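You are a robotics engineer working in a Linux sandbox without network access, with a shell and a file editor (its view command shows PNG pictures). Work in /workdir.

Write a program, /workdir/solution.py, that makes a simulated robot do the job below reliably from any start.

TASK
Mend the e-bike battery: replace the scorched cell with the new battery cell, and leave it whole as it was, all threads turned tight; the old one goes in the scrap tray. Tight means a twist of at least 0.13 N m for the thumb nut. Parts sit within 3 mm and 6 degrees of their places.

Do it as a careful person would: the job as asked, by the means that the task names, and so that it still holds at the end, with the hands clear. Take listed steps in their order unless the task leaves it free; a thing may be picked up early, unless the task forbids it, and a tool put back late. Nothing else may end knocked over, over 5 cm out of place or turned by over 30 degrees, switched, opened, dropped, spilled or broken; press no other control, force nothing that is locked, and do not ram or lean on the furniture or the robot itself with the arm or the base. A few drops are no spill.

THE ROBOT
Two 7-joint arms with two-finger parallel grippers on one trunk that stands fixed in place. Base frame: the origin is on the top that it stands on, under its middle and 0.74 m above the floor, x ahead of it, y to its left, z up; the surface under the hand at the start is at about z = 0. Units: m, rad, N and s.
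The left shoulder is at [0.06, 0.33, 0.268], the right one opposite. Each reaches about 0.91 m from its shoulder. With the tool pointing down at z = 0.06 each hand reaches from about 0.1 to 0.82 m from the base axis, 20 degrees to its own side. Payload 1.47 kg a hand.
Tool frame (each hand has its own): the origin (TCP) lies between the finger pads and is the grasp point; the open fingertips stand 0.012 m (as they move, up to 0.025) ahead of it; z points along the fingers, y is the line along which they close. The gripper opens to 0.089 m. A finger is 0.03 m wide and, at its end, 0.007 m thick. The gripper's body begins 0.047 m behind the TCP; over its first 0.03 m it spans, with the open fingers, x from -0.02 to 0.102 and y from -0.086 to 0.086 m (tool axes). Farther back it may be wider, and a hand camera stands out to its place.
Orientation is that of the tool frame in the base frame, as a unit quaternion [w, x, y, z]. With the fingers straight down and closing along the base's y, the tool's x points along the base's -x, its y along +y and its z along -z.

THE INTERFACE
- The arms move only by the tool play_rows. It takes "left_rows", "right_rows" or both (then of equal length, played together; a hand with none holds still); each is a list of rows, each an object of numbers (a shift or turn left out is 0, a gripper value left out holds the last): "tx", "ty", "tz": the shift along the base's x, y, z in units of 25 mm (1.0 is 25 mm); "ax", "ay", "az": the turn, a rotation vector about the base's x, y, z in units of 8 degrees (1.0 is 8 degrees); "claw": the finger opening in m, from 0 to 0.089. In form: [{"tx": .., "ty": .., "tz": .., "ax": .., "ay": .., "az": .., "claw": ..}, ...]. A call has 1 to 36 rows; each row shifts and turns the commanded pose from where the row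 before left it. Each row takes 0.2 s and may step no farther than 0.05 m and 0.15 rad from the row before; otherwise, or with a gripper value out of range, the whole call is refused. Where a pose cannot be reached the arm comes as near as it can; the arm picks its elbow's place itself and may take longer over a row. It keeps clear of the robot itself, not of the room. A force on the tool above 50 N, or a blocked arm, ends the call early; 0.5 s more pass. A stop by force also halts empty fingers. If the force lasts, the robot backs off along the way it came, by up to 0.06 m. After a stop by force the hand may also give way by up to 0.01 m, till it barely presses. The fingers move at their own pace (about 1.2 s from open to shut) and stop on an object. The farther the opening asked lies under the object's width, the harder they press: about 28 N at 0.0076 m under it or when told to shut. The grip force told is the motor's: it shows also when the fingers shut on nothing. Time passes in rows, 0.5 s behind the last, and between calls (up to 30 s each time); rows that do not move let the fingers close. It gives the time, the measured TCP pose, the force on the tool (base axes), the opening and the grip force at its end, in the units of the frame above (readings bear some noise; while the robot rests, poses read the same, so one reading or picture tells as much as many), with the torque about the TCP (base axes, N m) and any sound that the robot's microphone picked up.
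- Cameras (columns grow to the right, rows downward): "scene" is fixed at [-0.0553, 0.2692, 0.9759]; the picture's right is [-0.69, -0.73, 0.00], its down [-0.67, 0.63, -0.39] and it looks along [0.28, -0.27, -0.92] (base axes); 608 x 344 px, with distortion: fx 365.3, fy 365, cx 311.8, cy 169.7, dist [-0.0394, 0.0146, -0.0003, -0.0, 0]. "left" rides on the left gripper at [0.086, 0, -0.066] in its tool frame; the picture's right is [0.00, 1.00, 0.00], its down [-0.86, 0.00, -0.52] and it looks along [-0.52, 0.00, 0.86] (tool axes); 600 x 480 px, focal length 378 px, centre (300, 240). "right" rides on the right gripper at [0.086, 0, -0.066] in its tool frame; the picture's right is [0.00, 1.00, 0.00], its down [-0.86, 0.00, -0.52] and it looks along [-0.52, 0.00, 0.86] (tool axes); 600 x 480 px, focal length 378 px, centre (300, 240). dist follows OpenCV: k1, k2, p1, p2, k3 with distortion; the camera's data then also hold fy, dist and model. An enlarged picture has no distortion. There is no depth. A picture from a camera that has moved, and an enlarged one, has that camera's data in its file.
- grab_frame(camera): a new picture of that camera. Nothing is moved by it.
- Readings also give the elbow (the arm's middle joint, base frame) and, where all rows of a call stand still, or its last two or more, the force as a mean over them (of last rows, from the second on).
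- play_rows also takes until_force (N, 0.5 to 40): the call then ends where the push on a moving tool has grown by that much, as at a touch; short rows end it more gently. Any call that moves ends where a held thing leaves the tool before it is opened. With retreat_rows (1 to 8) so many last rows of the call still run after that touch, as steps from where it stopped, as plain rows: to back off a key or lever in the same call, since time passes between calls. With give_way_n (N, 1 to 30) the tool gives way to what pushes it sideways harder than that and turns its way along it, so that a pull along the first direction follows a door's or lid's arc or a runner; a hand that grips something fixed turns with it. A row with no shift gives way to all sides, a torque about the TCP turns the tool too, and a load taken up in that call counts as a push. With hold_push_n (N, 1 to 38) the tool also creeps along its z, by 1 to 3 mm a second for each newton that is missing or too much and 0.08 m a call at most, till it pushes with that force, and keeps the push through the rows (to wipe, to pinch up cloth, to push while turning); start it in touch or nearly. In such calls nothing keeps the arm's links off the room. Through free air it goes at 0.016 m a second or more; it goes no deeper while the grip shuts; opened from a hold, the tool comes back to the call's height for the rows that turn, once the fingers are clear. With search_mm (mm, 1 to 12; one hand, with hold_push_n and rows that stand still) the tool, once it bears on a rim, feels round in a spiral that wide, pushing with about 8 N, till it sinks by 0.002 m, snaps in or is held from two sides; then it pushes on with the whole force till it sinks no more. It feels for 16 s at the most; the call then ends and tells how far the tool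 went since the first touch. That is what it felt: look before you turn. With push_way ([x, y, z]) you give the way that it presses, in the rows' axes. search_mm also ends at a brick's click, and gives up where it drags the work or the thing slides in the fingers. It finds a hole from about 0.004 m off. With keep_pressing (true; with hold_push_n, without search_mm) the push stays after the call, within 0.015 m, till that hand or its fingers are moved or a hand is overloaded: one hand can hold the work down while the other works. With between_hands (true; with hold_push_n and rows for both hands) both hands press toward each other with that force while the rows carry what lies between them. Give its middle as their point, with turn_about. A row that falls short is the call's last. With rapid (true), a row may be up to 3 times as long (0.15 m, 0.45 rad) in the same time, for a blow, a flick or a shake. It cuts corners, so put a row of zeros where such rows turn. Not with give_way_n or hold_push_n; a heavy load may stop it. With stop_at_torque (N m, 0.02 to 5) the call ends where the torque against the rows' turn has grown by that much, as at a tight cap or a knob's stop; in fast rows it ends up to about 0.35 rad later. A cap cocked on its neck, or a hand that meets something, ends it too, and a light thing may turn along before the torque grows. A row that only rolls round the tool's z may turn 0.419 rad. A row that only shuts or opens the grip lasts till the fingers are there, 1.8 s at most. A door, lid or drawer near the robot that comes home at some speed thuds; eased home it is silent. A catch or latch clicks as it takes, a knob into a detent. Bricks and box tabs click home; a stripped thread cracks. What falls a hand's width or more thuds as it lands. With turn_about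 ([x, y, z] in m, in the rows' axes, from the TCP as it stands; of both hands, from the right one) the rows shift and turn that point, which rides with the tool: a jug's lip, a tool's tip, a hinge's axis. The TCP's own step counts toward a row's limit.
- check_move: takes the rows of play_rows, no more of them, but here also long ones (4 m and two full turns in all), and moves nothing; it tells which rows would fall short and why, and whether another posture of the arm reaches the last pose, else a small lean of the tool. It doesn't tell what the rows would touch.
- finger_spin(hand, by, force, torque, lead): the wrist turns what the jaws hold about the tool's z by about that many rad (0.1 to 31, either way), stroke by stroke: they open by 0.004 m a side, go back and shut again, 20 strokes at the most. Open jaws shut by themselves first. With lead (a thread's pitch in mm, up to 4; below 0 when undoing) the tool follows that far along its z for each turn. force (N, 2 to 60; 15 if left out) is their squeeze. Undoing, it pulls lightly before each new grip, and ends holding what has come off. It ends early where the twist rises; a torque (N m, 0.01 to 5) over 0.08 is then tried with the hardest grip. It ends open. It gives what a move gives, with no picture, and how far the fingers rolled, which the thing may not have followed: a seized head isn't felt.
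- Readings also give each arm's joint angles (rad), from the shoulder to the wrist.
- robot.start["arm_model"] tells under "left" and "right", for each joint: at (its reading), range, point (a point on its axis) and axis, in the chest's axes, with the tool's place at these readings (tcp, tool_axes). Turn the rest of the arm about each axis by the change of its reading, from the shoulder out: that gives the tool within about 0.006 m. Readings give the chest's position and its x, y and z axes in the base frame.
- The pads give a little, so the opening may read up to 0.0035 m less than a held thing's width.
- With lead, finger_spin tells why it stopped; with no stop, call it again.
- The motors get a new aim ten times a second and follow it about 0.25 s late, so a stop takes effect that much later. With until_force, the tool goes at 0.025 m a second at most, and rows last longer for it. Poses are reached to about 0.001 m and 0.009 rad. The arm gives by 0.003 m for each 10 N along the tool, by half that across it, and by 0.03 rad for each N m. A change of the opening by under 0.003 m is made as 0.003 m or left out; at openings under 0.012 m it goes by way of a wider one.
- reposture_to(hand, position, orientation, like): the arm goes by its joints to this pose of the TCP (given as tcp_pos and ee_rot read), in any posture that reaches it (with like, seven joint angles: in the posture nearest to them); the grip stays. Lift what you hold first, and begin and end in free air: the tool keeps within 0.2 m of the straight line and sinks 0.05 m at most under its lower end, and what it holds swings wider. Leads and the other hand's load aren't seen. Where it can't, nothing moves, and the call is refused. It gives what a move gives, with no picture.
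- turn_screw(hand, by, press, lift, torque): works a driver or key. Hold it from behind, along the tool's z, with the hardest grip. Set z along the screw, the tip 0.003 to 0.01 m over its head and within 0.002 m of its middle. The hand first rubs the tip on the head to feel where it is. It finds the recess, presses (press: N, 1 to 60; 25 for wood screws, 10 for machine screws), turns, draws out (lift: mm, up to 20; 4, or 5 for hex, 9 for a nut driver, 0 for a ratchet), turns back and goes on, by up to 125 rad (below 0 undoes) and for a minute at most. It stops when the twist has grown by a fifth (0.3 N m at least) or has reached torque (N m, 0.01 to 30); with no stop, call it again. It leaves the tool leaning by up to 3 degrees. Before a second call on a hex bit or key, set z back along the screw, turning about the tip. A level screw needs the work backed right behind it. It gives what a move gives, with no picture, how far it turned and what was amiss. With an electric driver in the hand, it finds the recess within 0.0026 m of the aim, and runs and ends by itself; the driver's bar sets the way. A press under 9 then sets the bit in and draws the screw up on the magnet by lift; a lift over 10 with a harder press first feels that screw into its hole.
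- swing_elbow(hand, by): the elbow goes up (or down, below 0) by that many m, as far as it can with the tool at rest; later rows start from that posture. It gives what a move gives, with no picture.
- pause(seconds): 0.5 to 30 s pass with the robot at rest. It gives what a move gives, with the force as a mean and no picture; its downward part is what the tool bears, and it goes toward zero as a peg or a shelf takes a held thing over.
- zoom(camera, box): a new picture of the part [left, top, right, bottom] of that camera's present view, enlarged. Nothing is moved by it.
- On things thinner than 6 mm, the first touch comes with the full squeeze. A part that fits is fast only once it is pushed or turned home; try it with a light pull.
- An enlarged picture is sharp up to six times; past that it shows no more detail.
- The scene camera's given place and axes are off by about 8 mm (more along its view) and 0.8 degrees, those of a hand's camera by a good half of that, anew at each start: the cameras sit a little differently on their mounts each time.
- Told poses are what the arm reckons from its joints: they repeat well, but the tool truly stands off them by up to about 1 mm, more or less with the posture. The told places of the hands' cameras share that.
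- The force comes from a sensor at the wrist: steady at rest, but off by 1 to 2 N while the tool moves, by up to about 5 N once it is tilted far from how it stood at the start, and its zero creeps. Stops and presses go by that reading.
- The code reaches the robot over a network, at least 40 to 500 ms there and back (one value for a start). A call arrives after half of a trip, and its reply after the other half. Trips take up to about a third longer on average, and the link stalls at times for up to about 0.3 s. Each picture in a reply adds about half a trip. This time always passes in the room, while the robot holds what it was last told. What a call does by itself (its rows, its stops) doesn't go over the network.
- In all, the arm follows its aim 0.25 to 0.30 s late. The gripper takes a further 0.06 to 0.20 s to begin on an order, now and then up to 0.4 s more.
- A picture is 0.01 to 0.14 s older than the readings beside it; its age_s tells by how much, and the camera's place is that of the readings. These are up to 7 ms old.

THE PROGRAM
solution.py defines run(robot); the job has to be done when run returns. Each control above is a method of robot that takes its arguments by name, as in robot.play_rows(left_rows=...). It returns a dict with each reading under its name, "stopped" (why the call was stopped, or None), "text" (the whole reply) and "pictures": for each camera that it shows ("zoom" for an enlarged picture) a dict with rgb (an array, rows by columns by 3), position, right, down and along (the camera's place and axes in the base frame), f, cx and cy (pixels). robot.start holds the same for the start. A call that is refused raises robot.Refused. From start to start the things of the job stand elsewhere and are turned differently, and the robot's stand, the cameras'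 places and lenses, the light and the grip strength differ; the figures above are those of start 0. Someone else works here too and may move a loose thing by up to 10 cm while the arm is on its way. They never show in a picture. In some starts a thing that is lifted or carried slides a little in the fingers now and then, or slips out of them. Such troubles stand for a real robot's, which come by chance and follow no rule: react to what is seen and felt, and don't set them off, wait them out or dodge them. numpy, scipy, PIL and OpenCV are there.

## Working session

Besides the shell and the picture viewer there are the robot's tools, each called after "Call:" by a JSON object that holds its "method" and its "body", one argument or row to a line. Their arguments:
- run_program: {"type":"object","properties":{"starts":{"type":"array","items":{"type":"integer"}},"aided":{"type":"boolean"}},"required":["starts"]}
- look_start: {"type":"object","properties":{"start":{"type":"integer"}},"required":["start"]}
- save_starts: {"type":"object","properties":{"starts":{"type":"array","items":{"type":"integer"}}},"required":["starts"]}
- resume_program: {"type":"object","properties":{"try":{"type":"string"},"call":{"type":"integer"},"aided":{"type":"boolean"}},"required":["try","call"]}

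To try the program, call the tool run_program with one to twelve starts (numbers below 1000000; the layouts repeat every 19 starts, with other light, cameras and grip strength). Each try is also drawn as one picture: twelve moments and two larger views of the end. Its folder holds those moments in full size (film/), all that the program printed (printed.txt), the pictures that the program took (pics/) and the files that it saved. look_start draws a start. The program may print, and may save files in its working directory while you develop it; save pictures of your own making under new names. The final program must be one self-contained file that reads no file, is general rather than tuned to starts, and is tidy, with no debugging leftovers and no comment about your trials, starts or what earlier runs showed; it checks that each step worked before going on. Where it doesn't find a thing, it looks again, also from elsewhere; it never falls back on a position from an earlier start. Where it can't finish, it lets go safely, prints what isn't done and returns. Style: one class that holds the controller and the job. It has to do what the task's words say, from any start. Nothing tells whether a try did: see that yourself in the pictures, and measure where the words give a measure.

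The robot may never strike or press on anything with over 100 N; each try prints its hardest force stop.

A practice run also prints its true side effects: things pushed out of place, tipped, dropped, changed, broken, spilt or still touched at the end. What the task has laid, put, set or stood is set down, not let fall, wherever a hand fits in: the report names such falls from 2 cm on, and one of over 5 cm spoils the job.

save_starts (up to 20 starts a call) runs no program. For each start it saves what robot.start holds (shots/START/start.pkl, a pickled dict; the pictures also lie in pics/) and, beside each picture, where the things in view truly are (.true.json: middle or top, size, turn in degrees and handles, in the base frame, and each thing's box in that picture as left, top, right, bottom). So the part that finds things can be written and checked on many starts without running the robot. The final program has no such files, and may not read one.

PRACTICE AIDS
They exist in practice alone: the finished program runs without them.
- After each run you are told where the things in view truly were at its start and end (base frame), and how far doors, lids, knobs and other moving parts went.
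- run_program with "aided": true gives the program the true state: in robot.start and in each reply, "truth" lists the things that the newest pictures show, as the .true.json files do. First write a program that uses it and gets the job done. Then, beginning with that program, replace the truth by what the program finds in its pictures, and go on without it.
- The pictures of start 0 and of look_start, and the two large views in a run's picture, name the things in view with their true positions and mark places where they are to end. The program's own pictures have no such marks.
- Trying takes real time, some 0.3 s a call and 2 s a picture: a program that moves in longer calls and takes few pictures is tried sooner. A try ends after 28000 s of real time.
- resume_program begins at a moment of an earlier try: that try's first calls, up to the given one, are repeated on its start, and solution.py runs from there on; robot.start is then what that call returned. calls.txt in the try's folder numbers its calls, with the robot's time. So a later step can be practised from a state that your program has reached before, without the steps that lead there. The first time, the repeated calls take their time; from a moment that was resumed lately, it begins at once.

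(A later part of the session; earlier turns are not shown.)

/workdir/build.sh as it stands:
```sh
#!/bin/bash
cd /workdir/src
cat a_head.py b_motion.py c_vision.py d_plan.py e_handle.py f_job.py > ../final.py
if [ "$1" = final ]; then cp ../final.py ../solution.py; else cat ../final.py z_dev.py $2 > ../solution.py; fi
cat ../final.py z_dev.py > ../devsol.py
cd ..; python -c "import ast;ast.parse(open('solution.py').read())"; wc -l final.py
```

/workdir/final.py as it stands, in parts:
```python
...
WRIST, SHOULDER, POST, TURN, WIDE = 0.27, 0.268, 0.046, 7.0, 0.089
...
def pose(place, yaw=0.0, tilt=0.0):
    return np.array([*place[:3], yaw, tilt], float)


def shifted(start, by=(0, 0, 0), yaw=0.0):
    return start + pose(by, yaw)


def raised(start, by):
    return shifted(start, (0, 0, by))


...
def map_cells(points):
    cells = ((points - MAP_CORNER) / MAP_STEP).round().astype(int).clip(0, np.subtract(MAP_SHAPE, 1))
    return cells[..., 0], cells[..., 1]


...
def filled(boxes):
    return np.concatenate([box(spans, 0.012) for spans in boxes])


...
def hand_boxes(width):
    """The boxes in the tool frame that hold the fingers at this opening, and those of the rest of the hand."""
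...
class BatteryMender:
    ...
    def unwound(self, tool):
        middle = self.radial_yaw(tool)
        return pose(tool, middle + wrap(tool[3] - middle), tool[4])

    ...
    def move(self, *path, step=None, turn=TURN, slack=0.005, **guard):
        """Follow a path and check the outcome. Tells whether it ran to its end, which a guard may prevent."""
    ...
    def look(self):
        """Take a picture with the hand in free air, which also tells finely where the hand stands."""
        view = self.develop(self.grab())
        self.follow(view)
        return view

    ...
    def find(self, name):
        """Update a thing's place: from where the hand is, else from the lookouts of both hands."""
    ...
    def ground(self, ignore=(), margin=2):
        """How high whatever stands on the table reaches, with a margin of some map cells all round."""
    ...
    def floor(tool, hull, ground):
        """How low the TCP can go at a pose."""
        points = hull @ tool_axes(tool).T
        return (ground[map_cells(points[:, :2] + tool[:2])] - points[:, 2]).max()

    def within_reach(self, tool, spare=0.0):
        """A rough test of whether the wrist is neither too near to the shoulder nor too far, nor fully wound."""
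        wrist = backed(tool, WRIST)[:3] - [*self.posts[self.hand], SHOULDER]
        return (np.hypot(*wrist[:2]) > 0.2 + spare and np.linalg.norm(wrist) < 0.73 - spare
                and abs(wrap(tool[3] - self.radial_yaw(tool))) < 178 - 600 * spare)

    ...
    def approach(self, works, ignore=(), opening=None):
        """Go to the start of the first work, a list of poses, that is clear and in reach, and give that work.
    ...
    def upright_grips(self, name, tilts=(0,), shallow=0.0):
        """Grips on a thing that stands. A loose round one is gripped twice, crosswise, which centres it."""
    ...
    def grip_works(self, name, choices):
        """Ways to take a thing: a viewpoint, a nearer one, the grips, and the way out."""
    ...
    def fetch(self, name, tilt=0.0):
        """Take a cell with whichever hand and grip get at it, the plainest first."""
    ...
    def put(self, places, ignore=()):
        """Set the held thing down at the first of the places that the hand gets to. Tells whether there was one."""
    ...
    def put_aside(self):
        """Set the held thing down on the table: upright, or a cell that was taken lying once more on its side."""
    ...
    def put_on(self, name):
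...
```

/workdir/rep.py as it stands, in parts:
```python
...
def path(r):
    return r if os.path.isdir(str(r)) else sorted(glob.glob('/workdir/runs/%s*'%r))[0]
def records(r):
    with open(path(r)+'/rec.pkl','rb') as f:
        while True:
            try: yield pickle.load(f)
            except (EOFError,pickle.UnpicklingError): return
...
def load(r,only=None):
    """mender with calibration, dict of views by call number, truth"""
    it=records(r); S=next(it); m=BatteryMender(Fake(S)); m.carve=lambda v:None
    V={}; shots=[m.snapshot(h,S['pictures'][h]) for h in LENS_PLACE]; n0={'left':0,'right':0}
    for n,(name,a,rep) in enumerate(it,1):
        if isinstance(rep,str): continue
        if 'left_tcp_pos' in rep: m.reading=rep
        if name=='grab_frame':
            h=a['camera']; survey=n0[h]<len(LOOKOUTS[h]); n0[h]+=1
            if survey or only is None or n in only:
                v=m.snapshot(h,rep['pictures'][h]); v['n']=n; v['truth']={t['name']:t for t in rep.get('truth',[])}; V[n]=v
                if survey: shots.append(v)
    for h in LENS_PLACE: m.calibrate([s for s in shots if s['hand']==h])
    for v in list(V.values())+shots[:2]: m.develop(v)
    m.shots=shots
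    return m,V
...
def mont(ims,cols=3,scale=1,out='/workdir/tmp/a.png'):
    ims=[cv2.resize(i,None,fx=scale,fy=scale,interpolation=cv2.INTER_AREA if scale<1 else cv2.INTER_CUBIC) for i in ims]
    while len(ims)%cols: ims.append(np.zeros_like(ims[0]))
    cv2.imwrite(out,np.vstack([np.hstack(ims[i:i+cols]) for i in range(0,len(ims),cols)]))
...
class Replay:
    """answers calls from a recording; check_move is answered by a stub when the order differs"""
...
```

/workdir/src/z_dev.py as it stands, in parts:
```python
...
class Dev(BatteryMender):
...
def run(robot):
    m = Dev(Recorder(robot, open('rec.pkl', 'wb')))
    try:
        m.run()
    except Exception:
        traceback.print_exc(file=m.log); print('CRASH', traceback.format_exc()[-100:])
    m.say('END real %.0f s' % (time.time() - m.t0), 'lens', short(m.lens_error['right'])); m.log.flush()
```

```bash
cd /workdir && cat runs/027_start18/log.txt | cut -c1-250 | head -20; cat > tmp/q6.py <<'E'
import sys; sys.path.insert(0,'/workdir')
import rep,dev025
from rep import *
m=dev025.Dev(rep.Replay('025_start18',146),'/workdir/tmp/log.txt')
try: m.run()
except Stop: pass
g=m.ground(('second nut',),1); i,j=map_cells(m.places['second nut'][:2])
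np.set_printoptions(linewidth=250)
print((g[i+22:i-20:-2,j+24:j-25:-2]*100).round().astype(int))
print(m.places)
E
python tmp/q6.py
```

```text
 146  346.3 > find second nut
 147  346.3  TRUTH battery cell [0.232, 0.197, 0.035] 17.0 0
 147  346.3  TRUTH contact rail [0.175, 0.03, 0.083] -90.0 0
 147  346.3  TRUTH thumb nut [0.238, 0.132, 0.007] 71.0 180
 147  346.3  TRUTH thumb nut [0.27, -0.089, 0.007] -19.0 0
 147  346.3  TRUTH battery cover [0.501, -0.338, 0.046] -105.0 0
 147  346.3  TRUTH battery leaflet [0.505, 0.107, 0.133] -93.0 0
 147  346.3  TRUTH cell block [0.175, 0.36, 0.011] -90.0 0
 147  346.3  TRUTH scrap tray [0.299, -0.229, 0.013] -51.0 0
 147  346.3   < fit second nut [<view 147>] [0.1722 0.0449 0.093 0.   0.  ] = [[0.1733 0.0427 0.093 0.   0.  ], 0.08] 
 147  346.3   < fit second nut [<view 147>] [0.2362 0.1289 0.006 0.   0.  ] = [[0.2365 0.1331 0.006 0.   0.  ], 1] 
 147  346.3  < spot second nut [<view 147>] [0.2362 0.1329 0.006 0.   0.  ] 0.14 = [0.2365 0.1331 0.006 0.   0.  ] 
 147  346.3  > work_with right
 147  346.3 > put_on second nut
 147  346.3  > work_with right
 147  346.3  > pick second nut
 148  347.8   play 1  aim [ 0.214  0.0899  0.1599 -68.6478  0.1074] at [0.2135, 0.0896, 0.1596] w 0.04 g 0.1 F [-0.1, 0.1, 0.1] J [0.8,0.0,0.4,2.2,0.0,0.9,-0.7] 
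 148  347.8   > approach ~ [second nut]
 148  347.8  < pick = False 
 148  347.8 < put_on RAISED there is no way to the second nut
[[ 0  0  0  0  0  0  0  0  0  0  0  0  0  0  0  0  0  0  0  0  0  0  0  0  0]
 [ 0  0  0  0  0  0  0  0  0  0  0  0  0  0  0  0  0  0  0  0  0  0  0  0  0]
 [ 0  0  0  0  0  0  0  0  0  0  0  0  0  0  0  0  0  0  0  0  0  0  0  0  0]
 [ 0  0  0  0  0  0  0  0  0  0  0  0  0  0  0  0  0  0  0  0  0  0  0  0  0]
 [ 0  0  0  0  0  0  0  0  0  0  0  0  0  0  0  0  0  0  0  0  0  0  0  0  0]
 [ 0  0  0  0  0  0  0  0  0  0  0  0  0  0  0  0  0  0  0  0  0  0  0  0  0]
 [ 0  0  0  0  0  0  0  0  0  0  0  0  0  0  0  0  0  0  0  0  0  0  0  0  0]
 [ 0  0  0  0  0  0  0  0  0  0  0  0  0  0  0  0  0  0  0  0  0  0  0  0  0]
 [ 0  0  0  0  0  0  0  0  0  0  0  0  0  0  0  0  0  0  0  0  0  0  0  0  0]
 [ 0  0  0  0  0  0  0  0  0  0  0  0  0  0  0  0  0  0  0  0  0  0  0  0  0]
 [ 0  0  0  0  7  7  7  7  0  0  0  0  0  0  0  0  0  0  0  0  0  0  0  0  0]
 [ 0  0  0  0  7  7  7  7  0  0  0  0  0  0  0  0  0  0  0  0  0  0  0  0  0]
 [ 3  3  0  0  7  7  7  7  0  0  0  0  0  0  0  0  0  0  0  0  0  0  0  0  0]
 [ 3  3  0  0  7  7  7  7  0  0  0  0  0  0  0  0  0  0  0  0  0  0  0  0  0]
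 [ 3  3  0  0  0  2  2  2  2  2  2  2  2  2  2  2  2  2  2  2  2  2  2  2  2]
 [ 3  3  0  0  1  2  2  2  2  2  2  2  2  2  2  2  2  2  2  2  2  2  2  2  2]
 [ 3  3  0  0  3  3  2  2 10 10 10  9  9  9  9  9  9  9  9  9  9  9  9  9  9]
 [ 3  3  0  0  3  3  2  2 10 10 10  9  9  9  9  9  9  9  9  9  9  9  9  9  9]
 [ 3  3  0  0  2  2  2  2 10 10 10  9  9  9  9  9  9  9  9  9  9  9  9  9  9]
 [ 3  3  0  0  0  2  2  2  2  2  2  2  2  2  2  2  2  2  2  2  2  2  2  2  2]
 [ 3  3  0  0  0  2  2  2  2  2  2  2  2  2  2  2  2  2  2  2  2  2  2  2  2]]
{'base': array([  0.1749,   0.0292,   0.012 , -90.0651,   0.    ]), 'row': array([  0.1749,   0.0292,   0.039 , -90.0651,   0.    ]), 'first stud': array([  0.1748,  -0.1078,   0.049 , -90.0651,   0.    ]), 'second stud': array([  0.1751,   0.1662,   0.049 , -90.0651,   0.    ]), 'tray': array([  0.2989,  -0.2291,   0.013 , -51.5683,   0.    ]), 'new cell': array([   0.2325,    0.197 ,    0.035 , -180.    ,    0.    ]), 'cover': array([   0.5018,   -0.3367,    0.046 , -104.945 ,    0.    ]), 'bar': array([  0.1749,   0.0292,   0.0823, -90.0651,   0.    ]), 'first nut': array([   0.2708,   -0.0889,    0.006 , -180.    ,    0.    ]), 'second nut': array([0.2362, 0.1329, 0.006 , 0.    , 0.    ])}
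```

```bash
cd /workdir && cat > tmp/b1.py <<'E'
m.fetch('new cell'); m.put([pose((0.36, 0.2, 0.035), y) for y in (-90, -135, -180)])
m.find('second nut')
m.put_on('second nut')
m.move(raised(m.aim, 0.03)); v = m.look(); print(m.truth['thumb nut'])
E
python res.py 025_start18 146 tmp/b1.py
```

```text
1209 final.py
replayed to step 4
```

Call:
{"method": "resume_program", "body": {
  "try": "025_start18",
  "call": 146,
  "aided": true
}}

```text
start 18: the program ran to its end; ended at 374 s after 18 calls; force stops 0; side effects: none; picture: runs/028_start18/film.png
truly, at the start (base frame, m): battery cell middle [0.232, 0.197, 0.035], turned 17.0 degrees; battery cover middle [0.175, 0.03, 0.06], turned -90.0 degrees; pack scrap top [0.299, -0.229, 0.004], turned -51.0 degrees; scrap tray middle [0.299, -0.229, 0.013], turned -51.0 degrees; battery leaflet middle [0.505, 0.107, 0.133], turned -93.0 degrees
truly, at the end (base frame, m): 
CRASH , **k)
  File "solution.py", line 1155, in put_on
    self.must(self.pick(name), f'there is no way to the {name}')
    ~~~~~~~~~^^^^^^^^^^^^^^^^^^^^^^^^^^^^^^^^^^^^^^^^^^^^^^^^^^^
  File "solution.py", line 819, in must
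    raise RuntimeError(trouble)
RuntimeError: there is no way to the second nut
```

```bash
cd /workdir && tail -25 runs/028_start18/log.txt | cut -c1-250; cat >> tmp/q6.py <<'E'
m.places['new cell']=pose((0.36,0.2,0.035))
m.reading=dict(m.reading); m.reading['right_grip_width']=0.04
hull=m.hull(0.04); G=m.ground(); G1=m.ground(('second nut',),1); body=filled(hand_boxes(0)[1]); G2=m.ground((),1)
for w in m.grip_works('second nut',m.upright_grips('second nut')):
    if len(w)==4:
        w=[shifted(t,yaw=m.unwound(w[0])[3]-w[0][3]) for t in w]
        print(w[2].round(3), m.within_reach(w[2]), '%.3f %.3f %.3f'%(w[2][2]-m.floor(w[2],hull,G1), w[2][2]-m.floor(w[2],body,G2), w[0][2]-m.floor(w[0],hull,G)))
E
python tmp/q6.py | tail -24
```

```text
 163  371.9   < fit second nut [<view 163>] [0.4242 0.1449 0.006 0.   0.  ] = [[0.4216 0.1419 0.006 0.   0.  ], 0.4091] 
 163  371.9   < fit second nut [<view 163>] [0.0962 0.2929 0.006 0.   0.  ] = [[0.0983 0.2905 0.006 0.   0.  ], 0.6364] 
 163  371.9   < fit second nut [<view 163>] [0.1322 0.2569 0.006 0.   0.  ] = [[0.1346 0.2629 0.006 0.   0.  ], 0.2955] 
 163  371.9  < spot second nut [<view 163>] [0.2362 0.1329 0.006 0.   0.  ] 0.3 0.4 = [0.2431 0.0203 0.006 0.   0.  ] 
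 163  371.9  > work_with right
 163  371.9 > put_on second nut
 163  371.9  > work_with right
 163  371.9  > pick second nut
 164  373.8   play 1  aim [  0.3004  0.17   0.3605 -115.8863  24.9884] at [0.3, 0.1702, 0.3604] w 0.0396 g 0.0 F [-0.3, -0.7, 0.4] J [0.5,-0.1,0.6,1.9,0.1,0.9,-0.0] !! heard: thud
 164  373.8   > approach ~ [second nut]
 164  373.8  < pick = False 
 164  373.8 < put_on RAISED there is no way to the second nut
Traceback (most recent call last):
  File "solution.py", line 1326, in run
    m.put_on('second nut')
    ~~~~~~~~^^^^^^^^^^^^^^
  File "solution.py", line 1290, in f
    r = getattr(BatteryMender, name)(self, *a, **k)
  File "solution.py", line 1155, in put_on
    self.must(self.pick(name), f'there is no way to the {name}')
    ~~~~~~~~~^^^^^^^^^^^^^^^^^^^^^^^^^^^^^^^^^^^^^^^^^^^^^^^^^^^
  File "solution.py", line 819, in must
    raise RuntimeError(trouble)
RuntimeError: there is no way to the second nut
 164  373.8 END
{'base': array([  0.1749,   0.0292,   0.012 , -90.0651,   0.    ]), 'row': array([  0.1749,   0.0292,   0.039 , -90.0651,   0.    ]), 'first stud': array([  0.1748,  -0.1078,   0.049 , -90.0651,   0.    ]), 'second stud': array([  0.1751,   0.1662,   0.049 , -90.0651,   0.    ]), 'tray': array([  0.2989,  -0.2291,   0.013 , -51.5683,   0.    ]), 'new cell': array([   0.2325,    0.197 ,    0.035 , -180.    ,    0.    ]), 'cover': array([   0.5018,   -0.3367,    0.046 , -104.945 ,    0.    ]), 'bar': array([  0.1749,   0.0292,   0.0823, -90.0651,   0.    ]), 'first nut': array([   0.2708,   -0.0889,    0.006 , -180.    ,    0.    ]), 'second nut': array([0.2362, 0.1329, 0.006 , 0.    , 0.    ])}
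[   0.236    0.133    0.027 -110.84     0.   ] True -0.038 -0.012 0.017
[   0.236    0.133    0.027 -125.84     0.   ] True -0.038 -0.012 0.017
[  0.236   0.133   0.027 -95.84    0.   ] True -0.038 -0.023 0.031
[   0.236    0.133    0.027 -140.84     0.   ] True -0.029 -0.023 0.042
[  0.236   0.133   0.027 -80.84    0.   ] True -0.038 -0.012 0.042
[   0.236    0.133    0.027 -155.84     0.   ] True -0.020 -0.012 0.056
[  0.236   0.133   0.027 -65.84    0.   ] True -0.038 -0.012 0.017
[   0.236    0.133    0.027 -170.84     0.   ] True 0.004 0.026 0.060
[  0.236   0.133   0.027 -50.84    0.   ] True -0.038 -0.023 0.042
[   0.236    0.133    0.027 -185.84     0.   ] True 0.004 0.015 0.060
[  0.236   0.133   0.027 -35.84    0.   ] True -0.023 -0.023 0.042
[   0.236    0.133    0.027 -200.84     0.   ] True -0.020 -0.012 0.060
[  0.236   0.133   0.027 -20.84    0.   ] True -0.023 -0.023 0.057
[   0.236    0.133    0.027 -215.84     0.   ] True -0.020 -0.012 0.042
[ 0.236  0.133  0.027 -5.84   0.   ] True -0.023 -0.023 0.057
[   0.236    0.133    0.027 -230.84     0.   ] True -0.038 -0.012 0.042
[0.236 0.133 0.027 9.16  0.   ] True -0.012 -0.012 0.060
[   0.236    0.133    0.027 -245.84     0.   ] True -0.038 -0.012 0.017
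[ 0.236  0.133  0.027 24.16   0.   ] True -0.020 -0.012 0.057
[   0.236    0.133    0.027 -260.84     0.   ] True -0.038 -0.012 0.042
[ 0.236  0.133  0.027 39.16   0.   ] True -0.029 -0.023 0.042
[   0.236    0.133    0.027 -275.84     0.   ] True -0.038 -0.023 0.031
[ 0.236  0.133  0.027 54.16   0.   ] True -0.038 -0.012 0.017
```

```bash
cd /workdir && sed -n 1,75p runs/028_start18/log.txt | grep -v "< fit" | sed 's/  */ /g' | cut -c1-280
```

```text
 146 346.3 > fetch new cell
 146 346.3 > work_with right
 146 346.3 > pick new cell ~ None
 147 347.9 play 1 aim [ 0.2138 0.0897 0.1599 -68.6575 0.12 ] at [0.2136, 0.0898, 0.1596] w 0.0428 g 0.1 F [0.0, 0.0, 0.1] J [0.8,0.0,0.4,2.2,0.0,0.9,-0.7] 
 147 347.9 > approach ~ [new cell]
 149 353.1 play 21 aim [ 0.2325 0.197 0.15 -183.1268 0. ] at [0.2325, 0.1971, 0.1497] w 0.0428 g 0.1 F [-0.1, -0.1, 0.3] J [1.0,0.4,0.3,1.8,-0.1,1.0,1.4] 
 149 353.1 < approach = [[ 0.2325 0.197 0.15 -183.1268 0. ], [ 0.2325 0.197 0.11 -183.1268 0. ], [ 0.2325 0.197 0.07 -183.1268 0. ], [ 0.2325 0.197 0.07 -93.1268 0. ], [ 0.2325 0.197 0.092 -93.1268 0. ]] 
 149 353.1 > find new cell
 150 353.1 < spot new cell [<view 150>] [ 0.2325 0.197 0.035 -180. 0. ] 0.14 = [ 0.2335 0.1966 0.035 -180. 0. ] 
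 150 353.1 > work_with right
 151 354.6 play 1 aim [ 0.2335 0.1966 0.11 -183.1268 0. ] at [0.2326, 0.1967, 0.1096] w 0.0428 g 0.0 F [-0.3, 0.0, 0.3] J [1.0,0.4,0.3,1.9,-0.1,0.9,1.4] 
 153 356.1 play 1 aim [ 0.2335 0.1966 0.106 -183.1268 0. ] at [0.2332, 0.1973, 0.1064] w 0.0428 g 0.1 F [0.0, -0.1, 0.4] J [1.0,0.4,0.3,1.8,-0.1,0.9,1.4] 
 154 358.4 play 8 {'until_force': 4} aim [ 0.2335 0.1966 0.07 -183.1268 0. ] at [0.2333, 0.1968, 0.0704] w 0.0428 g 0.1 F [-0.2, -0.1, 0.3] J [1.0,0.5,0.3,1.9,-0.2,0.8,1.4] 
 155 360.0 play 1 aim [ 0.2335 0.1966 0.07 -183.1268 0. ] at [0.2332, 0.1971, 0.0708] w 0.0209 g 28.2 F [-0.1, 0.0, 0.4] J [1.0,0.5,0.3,1.9,-0.2,0.8,1.4] 
 156 362.3 play 6 aim [ 0.2335 0.1966 0.07 -93.1268 0. ] at [0.2327, 0.1976, 0.0708] w 0.0416 g 0.1 F [-0.1, -0.2, 0.1] J [0.8,0.5,0.5,1.9,-0.4,0.8,-0.0] 
 157 363.9 play 1 aim [ 0.2335 0.1966 0.07 -93.1268 0. ] at [0.2331, 0.1974, 0.0706] w 0.0209 g 28.5 F [-0.4, -0.3, 0.5] J [0.8,0.6,0.5,1.9,-0.4,0.8,-0.0] 
 158 365.7 play 5 {'until_force': 38} aim [ 0.2335 0.1966 0.092 -93.1268 0. ] at [0.233, 0.1973, 0.0921] w 0.0209 g 27.6 F [-0.2, 0.0, -0.7] J [0.8,0.5,0.6,1.8,-0.3,0.9,-0.0] 
 159 366.6 play 1 aim [ 0.2335 0.1966 0.092 -93.1268 0. ] at [0.233, 0.1973, 0.0918] w 0.0209 g 28.2 F [-0.1, 0.0, -0.7] J [0.8,0.5,0.6,1.8,-0.3,0.9,-0.0] 
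 159 366.6 < pick = True 
 159 366.6 > put [[ 0.36 0.2 0.035 -90. 0. ], [ 0.36 0.2 0.035 -135. 0. ], [ 0.36 0.2 0.035 -180. 0. ]]
 159 366.6 > approach ~ [] 0.042
 159 366.6 < put = False 
 159 366.6 > find second nut
 160 366.6 < spot second nut [<view 160>] [0.2362 0.1329 0.006 0. 0. ] 0.14 = None 
 160 366.6 > work_with right
 160 366.6 > approach [[[ 0.3 0.17 0.36 -115.641 25. ]]]
 162 371.9 play 19 aim [ 0.3 0.17 0.36 -115.641 25. ] at [0.2999, 0.1703, 0.3606] w 0.0209 g 27.6 F [-0.3, -0.7, -0.3] J [0.5,-0.1,0.6,1.9,0.1,0.9,-0.0] 
 162 371.9 < approach = [[ 0.3 0.17 0.36 -115.641 25. ]] 
 163 371.9 < spot second nut [<view 163>] [0.2362 0.1329 0.006 0. 0. ] 0.3 0.4 = [0.2431 0.0203 0.006 0. 0. ] 
 163 371.9 > work_with right
 163 371.9 > put_on second nut
 163 371.9 > work_with right
 163 371.9 > pick second nut
 164 373.8 play 1 aim [ 0.3004 0.17 0.3605 -115.8863 24.9884] at [0.3, 0.1702, 0.3604] w 0.0396 g 0.0 F [-0.3, -0.7, 0.4] J [0.5,-0.1,0.6,1.9,0.1,0.9,-0.0] !! heard: thud
 164 373.8 > approach ~ [second nut]
 164 373.8 < pick = False 
 164 373.8 < put_on RAISED there is no way to the second nut
Traceback (most recent call last):
 File "solution.py", line 1326, in run
 m.put_on('second nut')
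 ~~~~~~~~^^^^^^^^^^^^^^
 File "solution.py", line 1290, in f
 r = getattr(BatteryMender, name)(self, *a, **k)
 File "solution.py", line 1155, in put_on
 self.must(self.pick(name), f'there is no way to the {name}')
 ~~~~~~~~~^^^^^^^^^^^^^^^^^^^^^^^^^^^^^^^^^^^^^^^^^^^^^^^^^^^
 File "solution.py", line 819, in must
 raise RuntimeError(trouble)
RuntimeError: there is no way to the second nut
 164 373.8 END
```

```bash
cd /workdir && cat > tmp/b1.py <<'E'
m.fetch('new cell'); m.put_aside()
m.put_on('second nut')
m.move(raised(m.aim, 0.03)); v = m.look(); print(m.truth['thumb nut'])
E
python res.py 025_start18 146 tmp/b1.py
```

```text
1209 final.py
replayed to step 4
```

Call:
{"method": "resume_program", "body": {
  "try": "025_start18",
  "call": 146,
  "aided": true
}}

```text
start 18: the program ran to its end; ended at 554 s after 80 calls; force stops 0; side effects: pack nut0 is still touched; picture: runs/029_start18/film.png
truly, at the start (base frame, m): battery cell middle [0.232, 0.197, 0.035], turned 17.0 degrees; battery cover middle [0.175, 0.03, 0.06], turned -90.0 degrees; pack scrap top [0.299, -0.229, 0.004], turned -51.0 degrees; scrap tray middle [0.299, -0.229, 0.013], turned -51.0 degrees; battery leaflet middle [0.505, 0.107, 0.133], turned -93.0 degrees
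truly, at the end (base frame, m): 
CRASH olution.py", line 1062, in screw_on
    self.run_down(name, high, low, self.aim[2] - 0.0008)
    ~~~~~~~~~~~~~^^^^^^^^^^^^^^^^^^^^^^^^^^^^^^^^^^^^^^^
  File "solution.py", line 1077, in run_down
    raise RuntimeError(f'the {name} does not get tight')
RuntimeError: the second nut does not get tight
```

```bash
cd /workdir && sed -n '/> put_on/,$p' runs/029_start18/log.txt | grep -v "< fit" | sed 's/  */ /g' | cut -c1-230 | awk 'NR>22 && (NR<50 || NR%6==0)' | head -60
```

```text
 180 397.8 play 1 aim [ 0.1747 0.167 0.1549 -12.9958 0. ] at [0.1741, 0.1675, 0.1547] w 0.0204 g 27.6 F [0.0, -0.1, -0.1] J [0.4,0.4,1.0,2.0,-0.4,1.0,-1.3] 
 181 400.6 play 15 {'until_force': 3.0} aim [ 0.1747 0.167 0.0965 -12.9958 0. ] at [0.1738, 0.1673, 0.1246] w 0.0204 g 27.5 F [0.2, 0.0, 1.0] J [0.4,0.4,1.0,2.0,-0.5,0.9,-1.3] !! stopped in row 10 (right hand): the force on the to
 181 400.6 < touch_down [ 0.1747 0.167 0.1145 -12.9958 0. ] = 0.0101 
 182 405.9 play 3 {'hold_push_n': 8, 'search_mm': 5, 'push_way': [0, 0, -1]} aim [ 0.1738 0.1673 0.1246 -12.7434 -0.0757] at [0.171, 0.168, 0.1147] w 0.0204 g 27.8 F [0.6, -0.8, 1.5] J [0.5,0.4,1.0,2.0,-0.5,0.9,-1.2] !! the right 
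 182 405.9 < seat = [[ 0.1747 0.167 0.1545 -12.9958 0. ], [ 0.1747 0.167 0.1145 -12.9958 0. ], [ 0.1747 0.167 0.1145 -192.9958 0. ], [ 0.1747 0.167 0.1545 -192.9958 0. ]] 
 183 408.6 play 5 aim [ 0.1747 0.167 0.1139 -12.9958 0. ] at [0.1752, 0.167, 0.1139] w 0.0204 g 27.8 F [0.1, 0.1, 0.7] J [0.5,0.5,1.0,2.0,-0.5,0.9,-1.2] 
 184 411.0 play 8 {'stop_at_torque': 0.1} aim [ 0.1747 0.167 0.1145 -192.9958 0. ] at [0.174, 0.1676, 0.1144] w 0.0204 g 27.5 F [-2.5, 0.1, 0.2] J [0.9,0.3,0.4,2.0,-0.2,0.8,1.7] 
 185 415.6 play 12 aim [ 0.1747 0.167 0.1145 -12.9958 0. ] at [0.1741, 0.1672, 0.1143] w 0.0204 g 27.9 F [-0.1, 0.1, 0.5] J [0.5,0.4,0.9,2.0,-0.5,0.9,-1.2] 
 186 417.9 play 8 {'stop_at_torque': 0.1} aim [ 0.1747 0.167 0.1145 -192.9958 0. ] at [0.1747, 0.1675, 0.1144] w 0.0204 g 28.1 F [0.1, -0.1, 0.2] J [0.9,0.3,0.4,2.0,-0.2,0.8,1.7] 
 187 422.2 play 12 aim [ 0.1747 0.167 0.1145 -12.9958 0. ] at [0.1751, 0.1676, 0.1143] w 0.0204 g 27.3 F [0.0, 0.3, 0.4] J [0.5,0.4,0.9,2.0,-0.5,0.9,-1.2] 
 188 424.6 play 8 {'stop_at_torque': 0.1} aim [ 0.1747 0.167 0.1145 -192.9958 0. ] at [0.1742, 0.1675, 0.1142] w 0.0204 g 28.2 F [-1.4, 0.2, 0.3] J [0.9,0.3,0.4,2.0,-0.2,0.8,1.7] 
 189 428.9 play 12 aim [ 0.1747 0.167 0.1145 -12.9958 0. ] at [0.1746, 0.1675, 0.1149] w 0.0204 g 28.0 F [-0.1, 0.0, 0.2] J [0.5,0.4,0.9,2.0,-0.5,0.9,-1.2] 
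 190 431.4 play 8 {'stop_at_torque': 0.1} aim [ 0.1747 0.167 0.1145 -192.9958 0. ] at [0.1747, 0.1673, 0.1148] w 0.0204 g 28.2 F [0.0, -0.1, 0.0] J [0.9,0.3,0.4,2.0,-0.2,0.8,1.7] 
 191 435.6 play 12 aim [ 0.1747 0.167 0.1145 -12.9958 0. ] at [0.1747, 0.1671, 0.1148] w 0.0204 g 27.9 F [-0.1, 0.0, 0.6] J [0.5,0.4,0.9,2.0,-0.5,0.9,-1.2] 
 192 438.1 play 8 {'stop_at_torque': 0.1} aim [ 0.1747 0.167 0.1145 -192.9958 0. ] at [0.1746, 0.167, 0.1146] w 0.0204 g 27.9 F [-0.7, 0.2, 0.2] J [0.9,0.3,0.4,2.0,-0.2,0.8,1.7] 
 193 442.6 play 12 aim [ 0.1747 0.167 0.1145 -12.9958 0. ] at [0.1744, 0.1671, 0.1148] w 0.0204 g 27.9 F [0.0, 0.1, 0.4] J [0.5,0.4,0.9,2.0,-0.4,0.9,-1.3] 
 194 445.0 play 8 {'stop_at_torque': 0.1} aim [ 0.1747 0.167 0.1145 -192.9958 0. ] at [0.1751, 0.1675, 0.1147] w 0.0204 g 28.0 F [-0.1, -0.1, 0.2] J [1.0,0.3,0.4,2.0,-0.2,0.8,1.7] 
 195 449.4 play 12 aim [ 0.1747 0.167 0.1145 -12.9958 0. ] at [0.1751, 0.1673, 0.1141] w 0.0204 g 27.6 F [-0.3, -0.2, 0.2] J [0.5,0.4,0.9,2.0,-0.4,0.9,-1.3] 
 196 451.8 play 8 {'stop_at_torque': 0.1} aim [ 0.1747 0.167 0.1145 -192.9958 0. ] at [0.1746, 0.1676, 0.1141] w 0.0204 g 27.7 F [-1.5, -0.3, 0.4] J [1.0,0.3,0.4,2.0,-0.2,0.8,1.7] 
 197 456.0 play 12 aim [ 0.1747 0.167 0.1145 -12.9958 0. ] at [0.1751, 0.1675, 0.1144] w 0.0204 g 27.9 F [0.1, -0.2, 0.6] J [0.5,0.4,0.9,2.0,-0.4,0.9,-1.3] 
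 198 458.4 play 8 {'stop_at_torque': 0.1} aim [ 0.1747 0.167 0.1145 -192.9958 0. ] at [0.1754, 0.1673, 0.1143] w 0.0204 g 27.8 F [-0.2, -0.2, 0.2] J [1.0,0.3,0.4,2.0,-0.2,0.8,1.7] 
 199 463.0 play 12 aim [ 0.1747 0.167 0.1145 -12.9958 0. ] at [0.1746, 0.1676, 0.1154] w 0.0204 g 27.5 F [-0.4, 0.0, 0.3] J [0.5,0.4,0.9,2.0,-0.4,0.9,-1.3] 
 200 465.3 play 8 {'stop_at_torque': 0.1} aim [ 0.1747 0.167 0.1145 -192.9958 0. ] at [0.175, 0.167, 0.1149] w 0.0204 g 27.7 F [-0.1, 0.1, 0.3] J [1.0,0.3,0.4,2.0,-0.1,0.8,1.7] 
 201 470.0 play 12 aim [ 0.1747 0.167 0.1145 -12.9958 0. ] at [0.1747, 0.1673, 0.1147] w 0.0204 g 27.4 F [-0.3, 0.0, 0.3] J [0.5,0.4,0.9,2.0,-0.4,0.9,-1.3] 
 202 472.4 play 8 {'stop_at_torque': 0.1} aim [ 0.1747 0.167 0.1145 -192.9958 0. ] at [0.1748, 0.167, 0.1145] w 0.0204 g 27.7 F [-0.6, 0.5, 0.2] J [1.0,0.3,0.4,2.0,-0.1,0.8,1.7] 
 203 476.6 play 12 aim [ 0.1747 0.167 0.1145 -12.9958 0. ] at [0.1745, 0.1673, 0.1148] w 0.0204 g 27.8 F [-1.2, 0.3, 0.4] J [0.5,0.4,0.9,2.0,-0.4,0.9,-1.3] 
 204 478.9 play 8 {'stop_at_torque': 0.1} aim [ 0.1747 0.167 0.1145 -192.9958 0. ] at [0.1748, 0.1675, 0.1147] w 0.0204 g 28.2 F [-0.1, 0.0, 0.9] J [1.0,0.3,0.4,2.0,-0.1,0.8,1.7] 
 209 496.6 play 12 aim [ 0.1747 0.167 0.1145 -12.9958 0. ] at [0.1744, 0.1674, 0.1143] w 0.0204 g 28.4 F [-0.3, -0.1, 0.2] J [0.5,0.4,0.9,2.0,-0.4,0.9,-1.3] 
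 215 517.9 play 12 aim [ 0.1747 0.167 0.1145 -12.9958 0. ] at [0.175, 0.167, 0.1147] w 0.02 g 28.2 F [-0.3, 0.1, 0.4] J [0.5,0.4,0.9,2.0,-0.4,0.9,-1.3] 
 221 538.5 play 12 aim [ 0.1747 0.167 0.1145 -12.9958 0. ] at [0.1742, 0.1667, 0.1152] w 0.02 g 27.8 F [-0.5, 0.2, 0.4] J [0.5,0.4,0.9,2.0,-0.4,0.9,-1.3] 
 226 554.4 < screw_on RAISED the second nut does not get tight
 File "solution.py", line 1290, in f
 r = getattr(BatteryMender, name)(self, *a, **k)
RuntimeError: the second nut does not get tight
```

```bash
cd /workdir && awk '$1>=218 && $1<=219' runs/025_start14/log.txt | grep "fit\|TRUTH" | sed 's/  */ /g' | cut -c1-200; cat > tmp/b1.py <<'E'
m.move(WIDE)
for p in (pose((0.30,0.05,0.3),-110), pose((0.33,0.2,0.3),-110,15), pose((0.2,0.1,0.3),-110,10), pose((0.33,-0.1,0.3),-130)):
    if m.approach([[p]]):
        r = m.robot.grab_frame(camera='right'); print([(t['centre'],t['yaw'],t['tilt']) for t in r['truth'] if 'nut' in t['name']])
E
python res.py 025_start17 234 tmp/b1.py
```

```text
 219 475.5 < fit bar [<view 219>] [ 0.2635 -0.3167 0.0043 -104. 0. ] = [[ 0.264 -0.3092 0.0043 -103.9076 0. ], 0.9918] 
 219 475.5 < fit bar [<view 219>] [ 0.2875 -0.2207 0.0043 -104. 0. ] = [[ 0.2871 -0.216 0.0043 -103.9106 0. ], 0] 
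 219 475.5 < fit bar [<view 219>] [ 0.2869 -0.217 0.0043 -103.9076 0. ] = [[ 0.2871 -0.216 0.0043 -103.9106 0. ], 0] 
 219 475.5 < fit bar [<view 219>] [ 0.2992 -0.1675 0.0043 -103.9106 0. ] = [[ 0.2987 -0.1694 0.0043 -103.924 0. ], 0] 
1209 final.py
replayed to step 9
```

Call:
{"method": "resume_program", "body": {
  "try": "025_start17",
  "call": 234,
  "aided": true
}}

```text
start 17: the program ran to its end; ended at 486 s after 13 calls; force stops 0; side effects: none; picture: runs/030_start17/film.png
truly, at the start (base frame, m): battery cell middle [0.188, 0.028, 0.035], turned 70.0 degrees; battery cover middle [0.275, 0.03, 0.06], turned -90.0 degrees; pack scrap top [0.159, -0.239, 0.004], turned -96.0 degrees; battery leaflet middle [0.583, -0.027, 0.133], turned -100.0 degrees; scrap tray middle [0.159, -0.239, 0.013], turned -96.0 degrees
truly, at the end (base frame, m): 
[]
[]
[]
[]
```

```bash
cd /workdir && cat > tmp/v3.py <<'E'
import sys; sys.path.insert(0,'/workdir')
from rep import *
ims=[]
for n,rec in enumerate(list(records(sys.argv[1]))[1:]):
    if rec[0] in('grab_frame',) and not isinstance(rec[2],str):
        im=rec[2]['pictures'][rec[1]['camera']]['rgb'][...,::-1].copy(); cv2.putText(im,str(n+1),(5,20),0,.6,(0,255,255),2); ims.append(cv2.resize(im,(600,480)))
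a,b=(map(int,sys.argv[2:4]) if sys.argv[2:] else (0,99))
mont(ims[a:b],int(sys.argv[4]) if sys.argv[4:] else 2,float(sys.argv[5]) if sys.argv[5:] else 1)
E
python tmp/v3.py 030_start17
```

```text
(no output)
```

View /workdir/tmp/a.png

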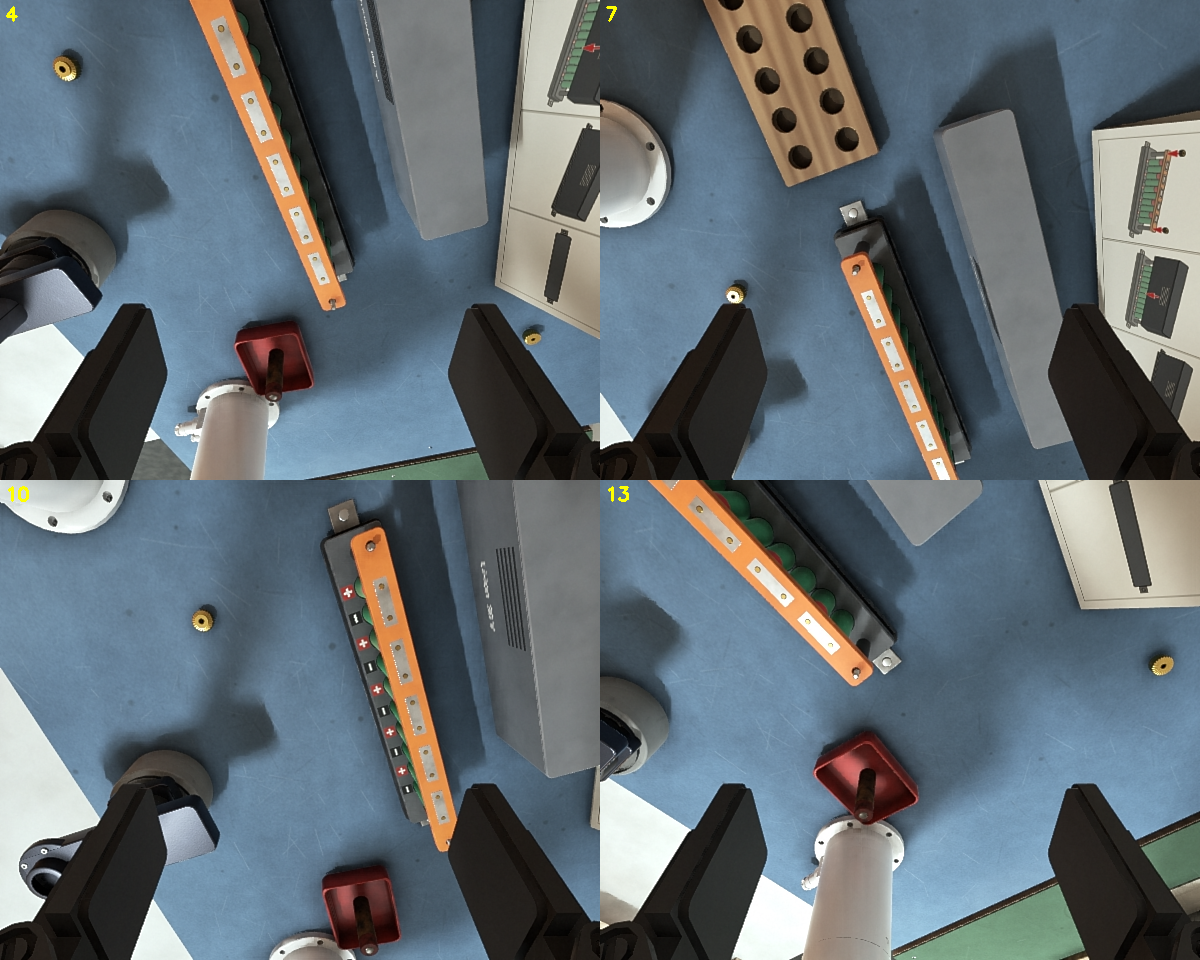

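```bash
cd /workdir && cat > tmp/b1.py <<'E'
m.move(WIDE)
for p in (pose((0.28,0.05,0.2),-180), pose((0.2,0.06,0.2),0), pose((0.24,0.05,0.2),-20,-10), pose((0.3,0.05,0.17),-170,-15)):
    if m.approach([[p]]):
        m.look()
E
python res.py 025_start18 165 tmp/b1.py
```

```text
1209 final.py
replayed to step 4
```

Call:
{"method": "resume_program", "body": {
  "try": "025_start18",
  "call": 165,
  "aided": true
}}

```text
start 18: the program ran to its end; ended at 373 s after 2 calls; force stops 0; side effects: none; picture: runs/031_start18/film.png
truly, at the start (base frame, m): battery cell middle [0.232, 0.197, 0.035], turned 17.0 degrees; battery cover middle [0.175, 0.03, 0.06], turned -90.0 degrees; pack scrap top [0.299, -0.229, 0.004], turned -51.0 degrees; scrap tray middle [0.299, -0.229, 0.013], turned -51.0 degrees; battery leaflet middle [0.505, 0.107, 0.133], turned -93.0 degrees
truly, at the end (base frame, m): 
CRASH Traceback (most recent call last):
  File "solution.py", line 1324, in run
    m.move(WIDE)
    ~~~~~~^^^^^^
  File "solution.py", line 247, in move
    raise RuntimeError(f'the {self.hand} arm fell short')
RuntimeError: the right arm fell short
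```

```bash
cd /workdir && python tmp/v3.py 031_start18
```

```text
Traceback (most recent call last):
  File "/workdir/tmp/v3.py", line 8, in <module>
    mont(ims[a:b],int(sys.argv[4]) if sys.argv[4:] else 2,float(sys.argv[5]) if sys.argv[5:] else 1)
    ~~~~^^^^^^^^^^^^^^^^^^^^^^^^^^^^^^^^^^^^^^^^^^^^^^^^^^^^^^^^^^^^^^^^^^^^^^^^^^^^^^^^^^^^^^^^^^^^
  File "/workdir/rep.py", line 41, in mont
    cv2.imwrite(out,np.vstack([np.hstack(ims[i:i+cols]) for i in range(0,len(ims),cols)]))
                    ~~~~~~~~~^^^^^^^^^^^^^^^^^^^^^^^^^^^^^^^^^^^^^^^^^^^^^^^^^^^^^^^^^^^^
ValueError: need at least one array to concatenate
```

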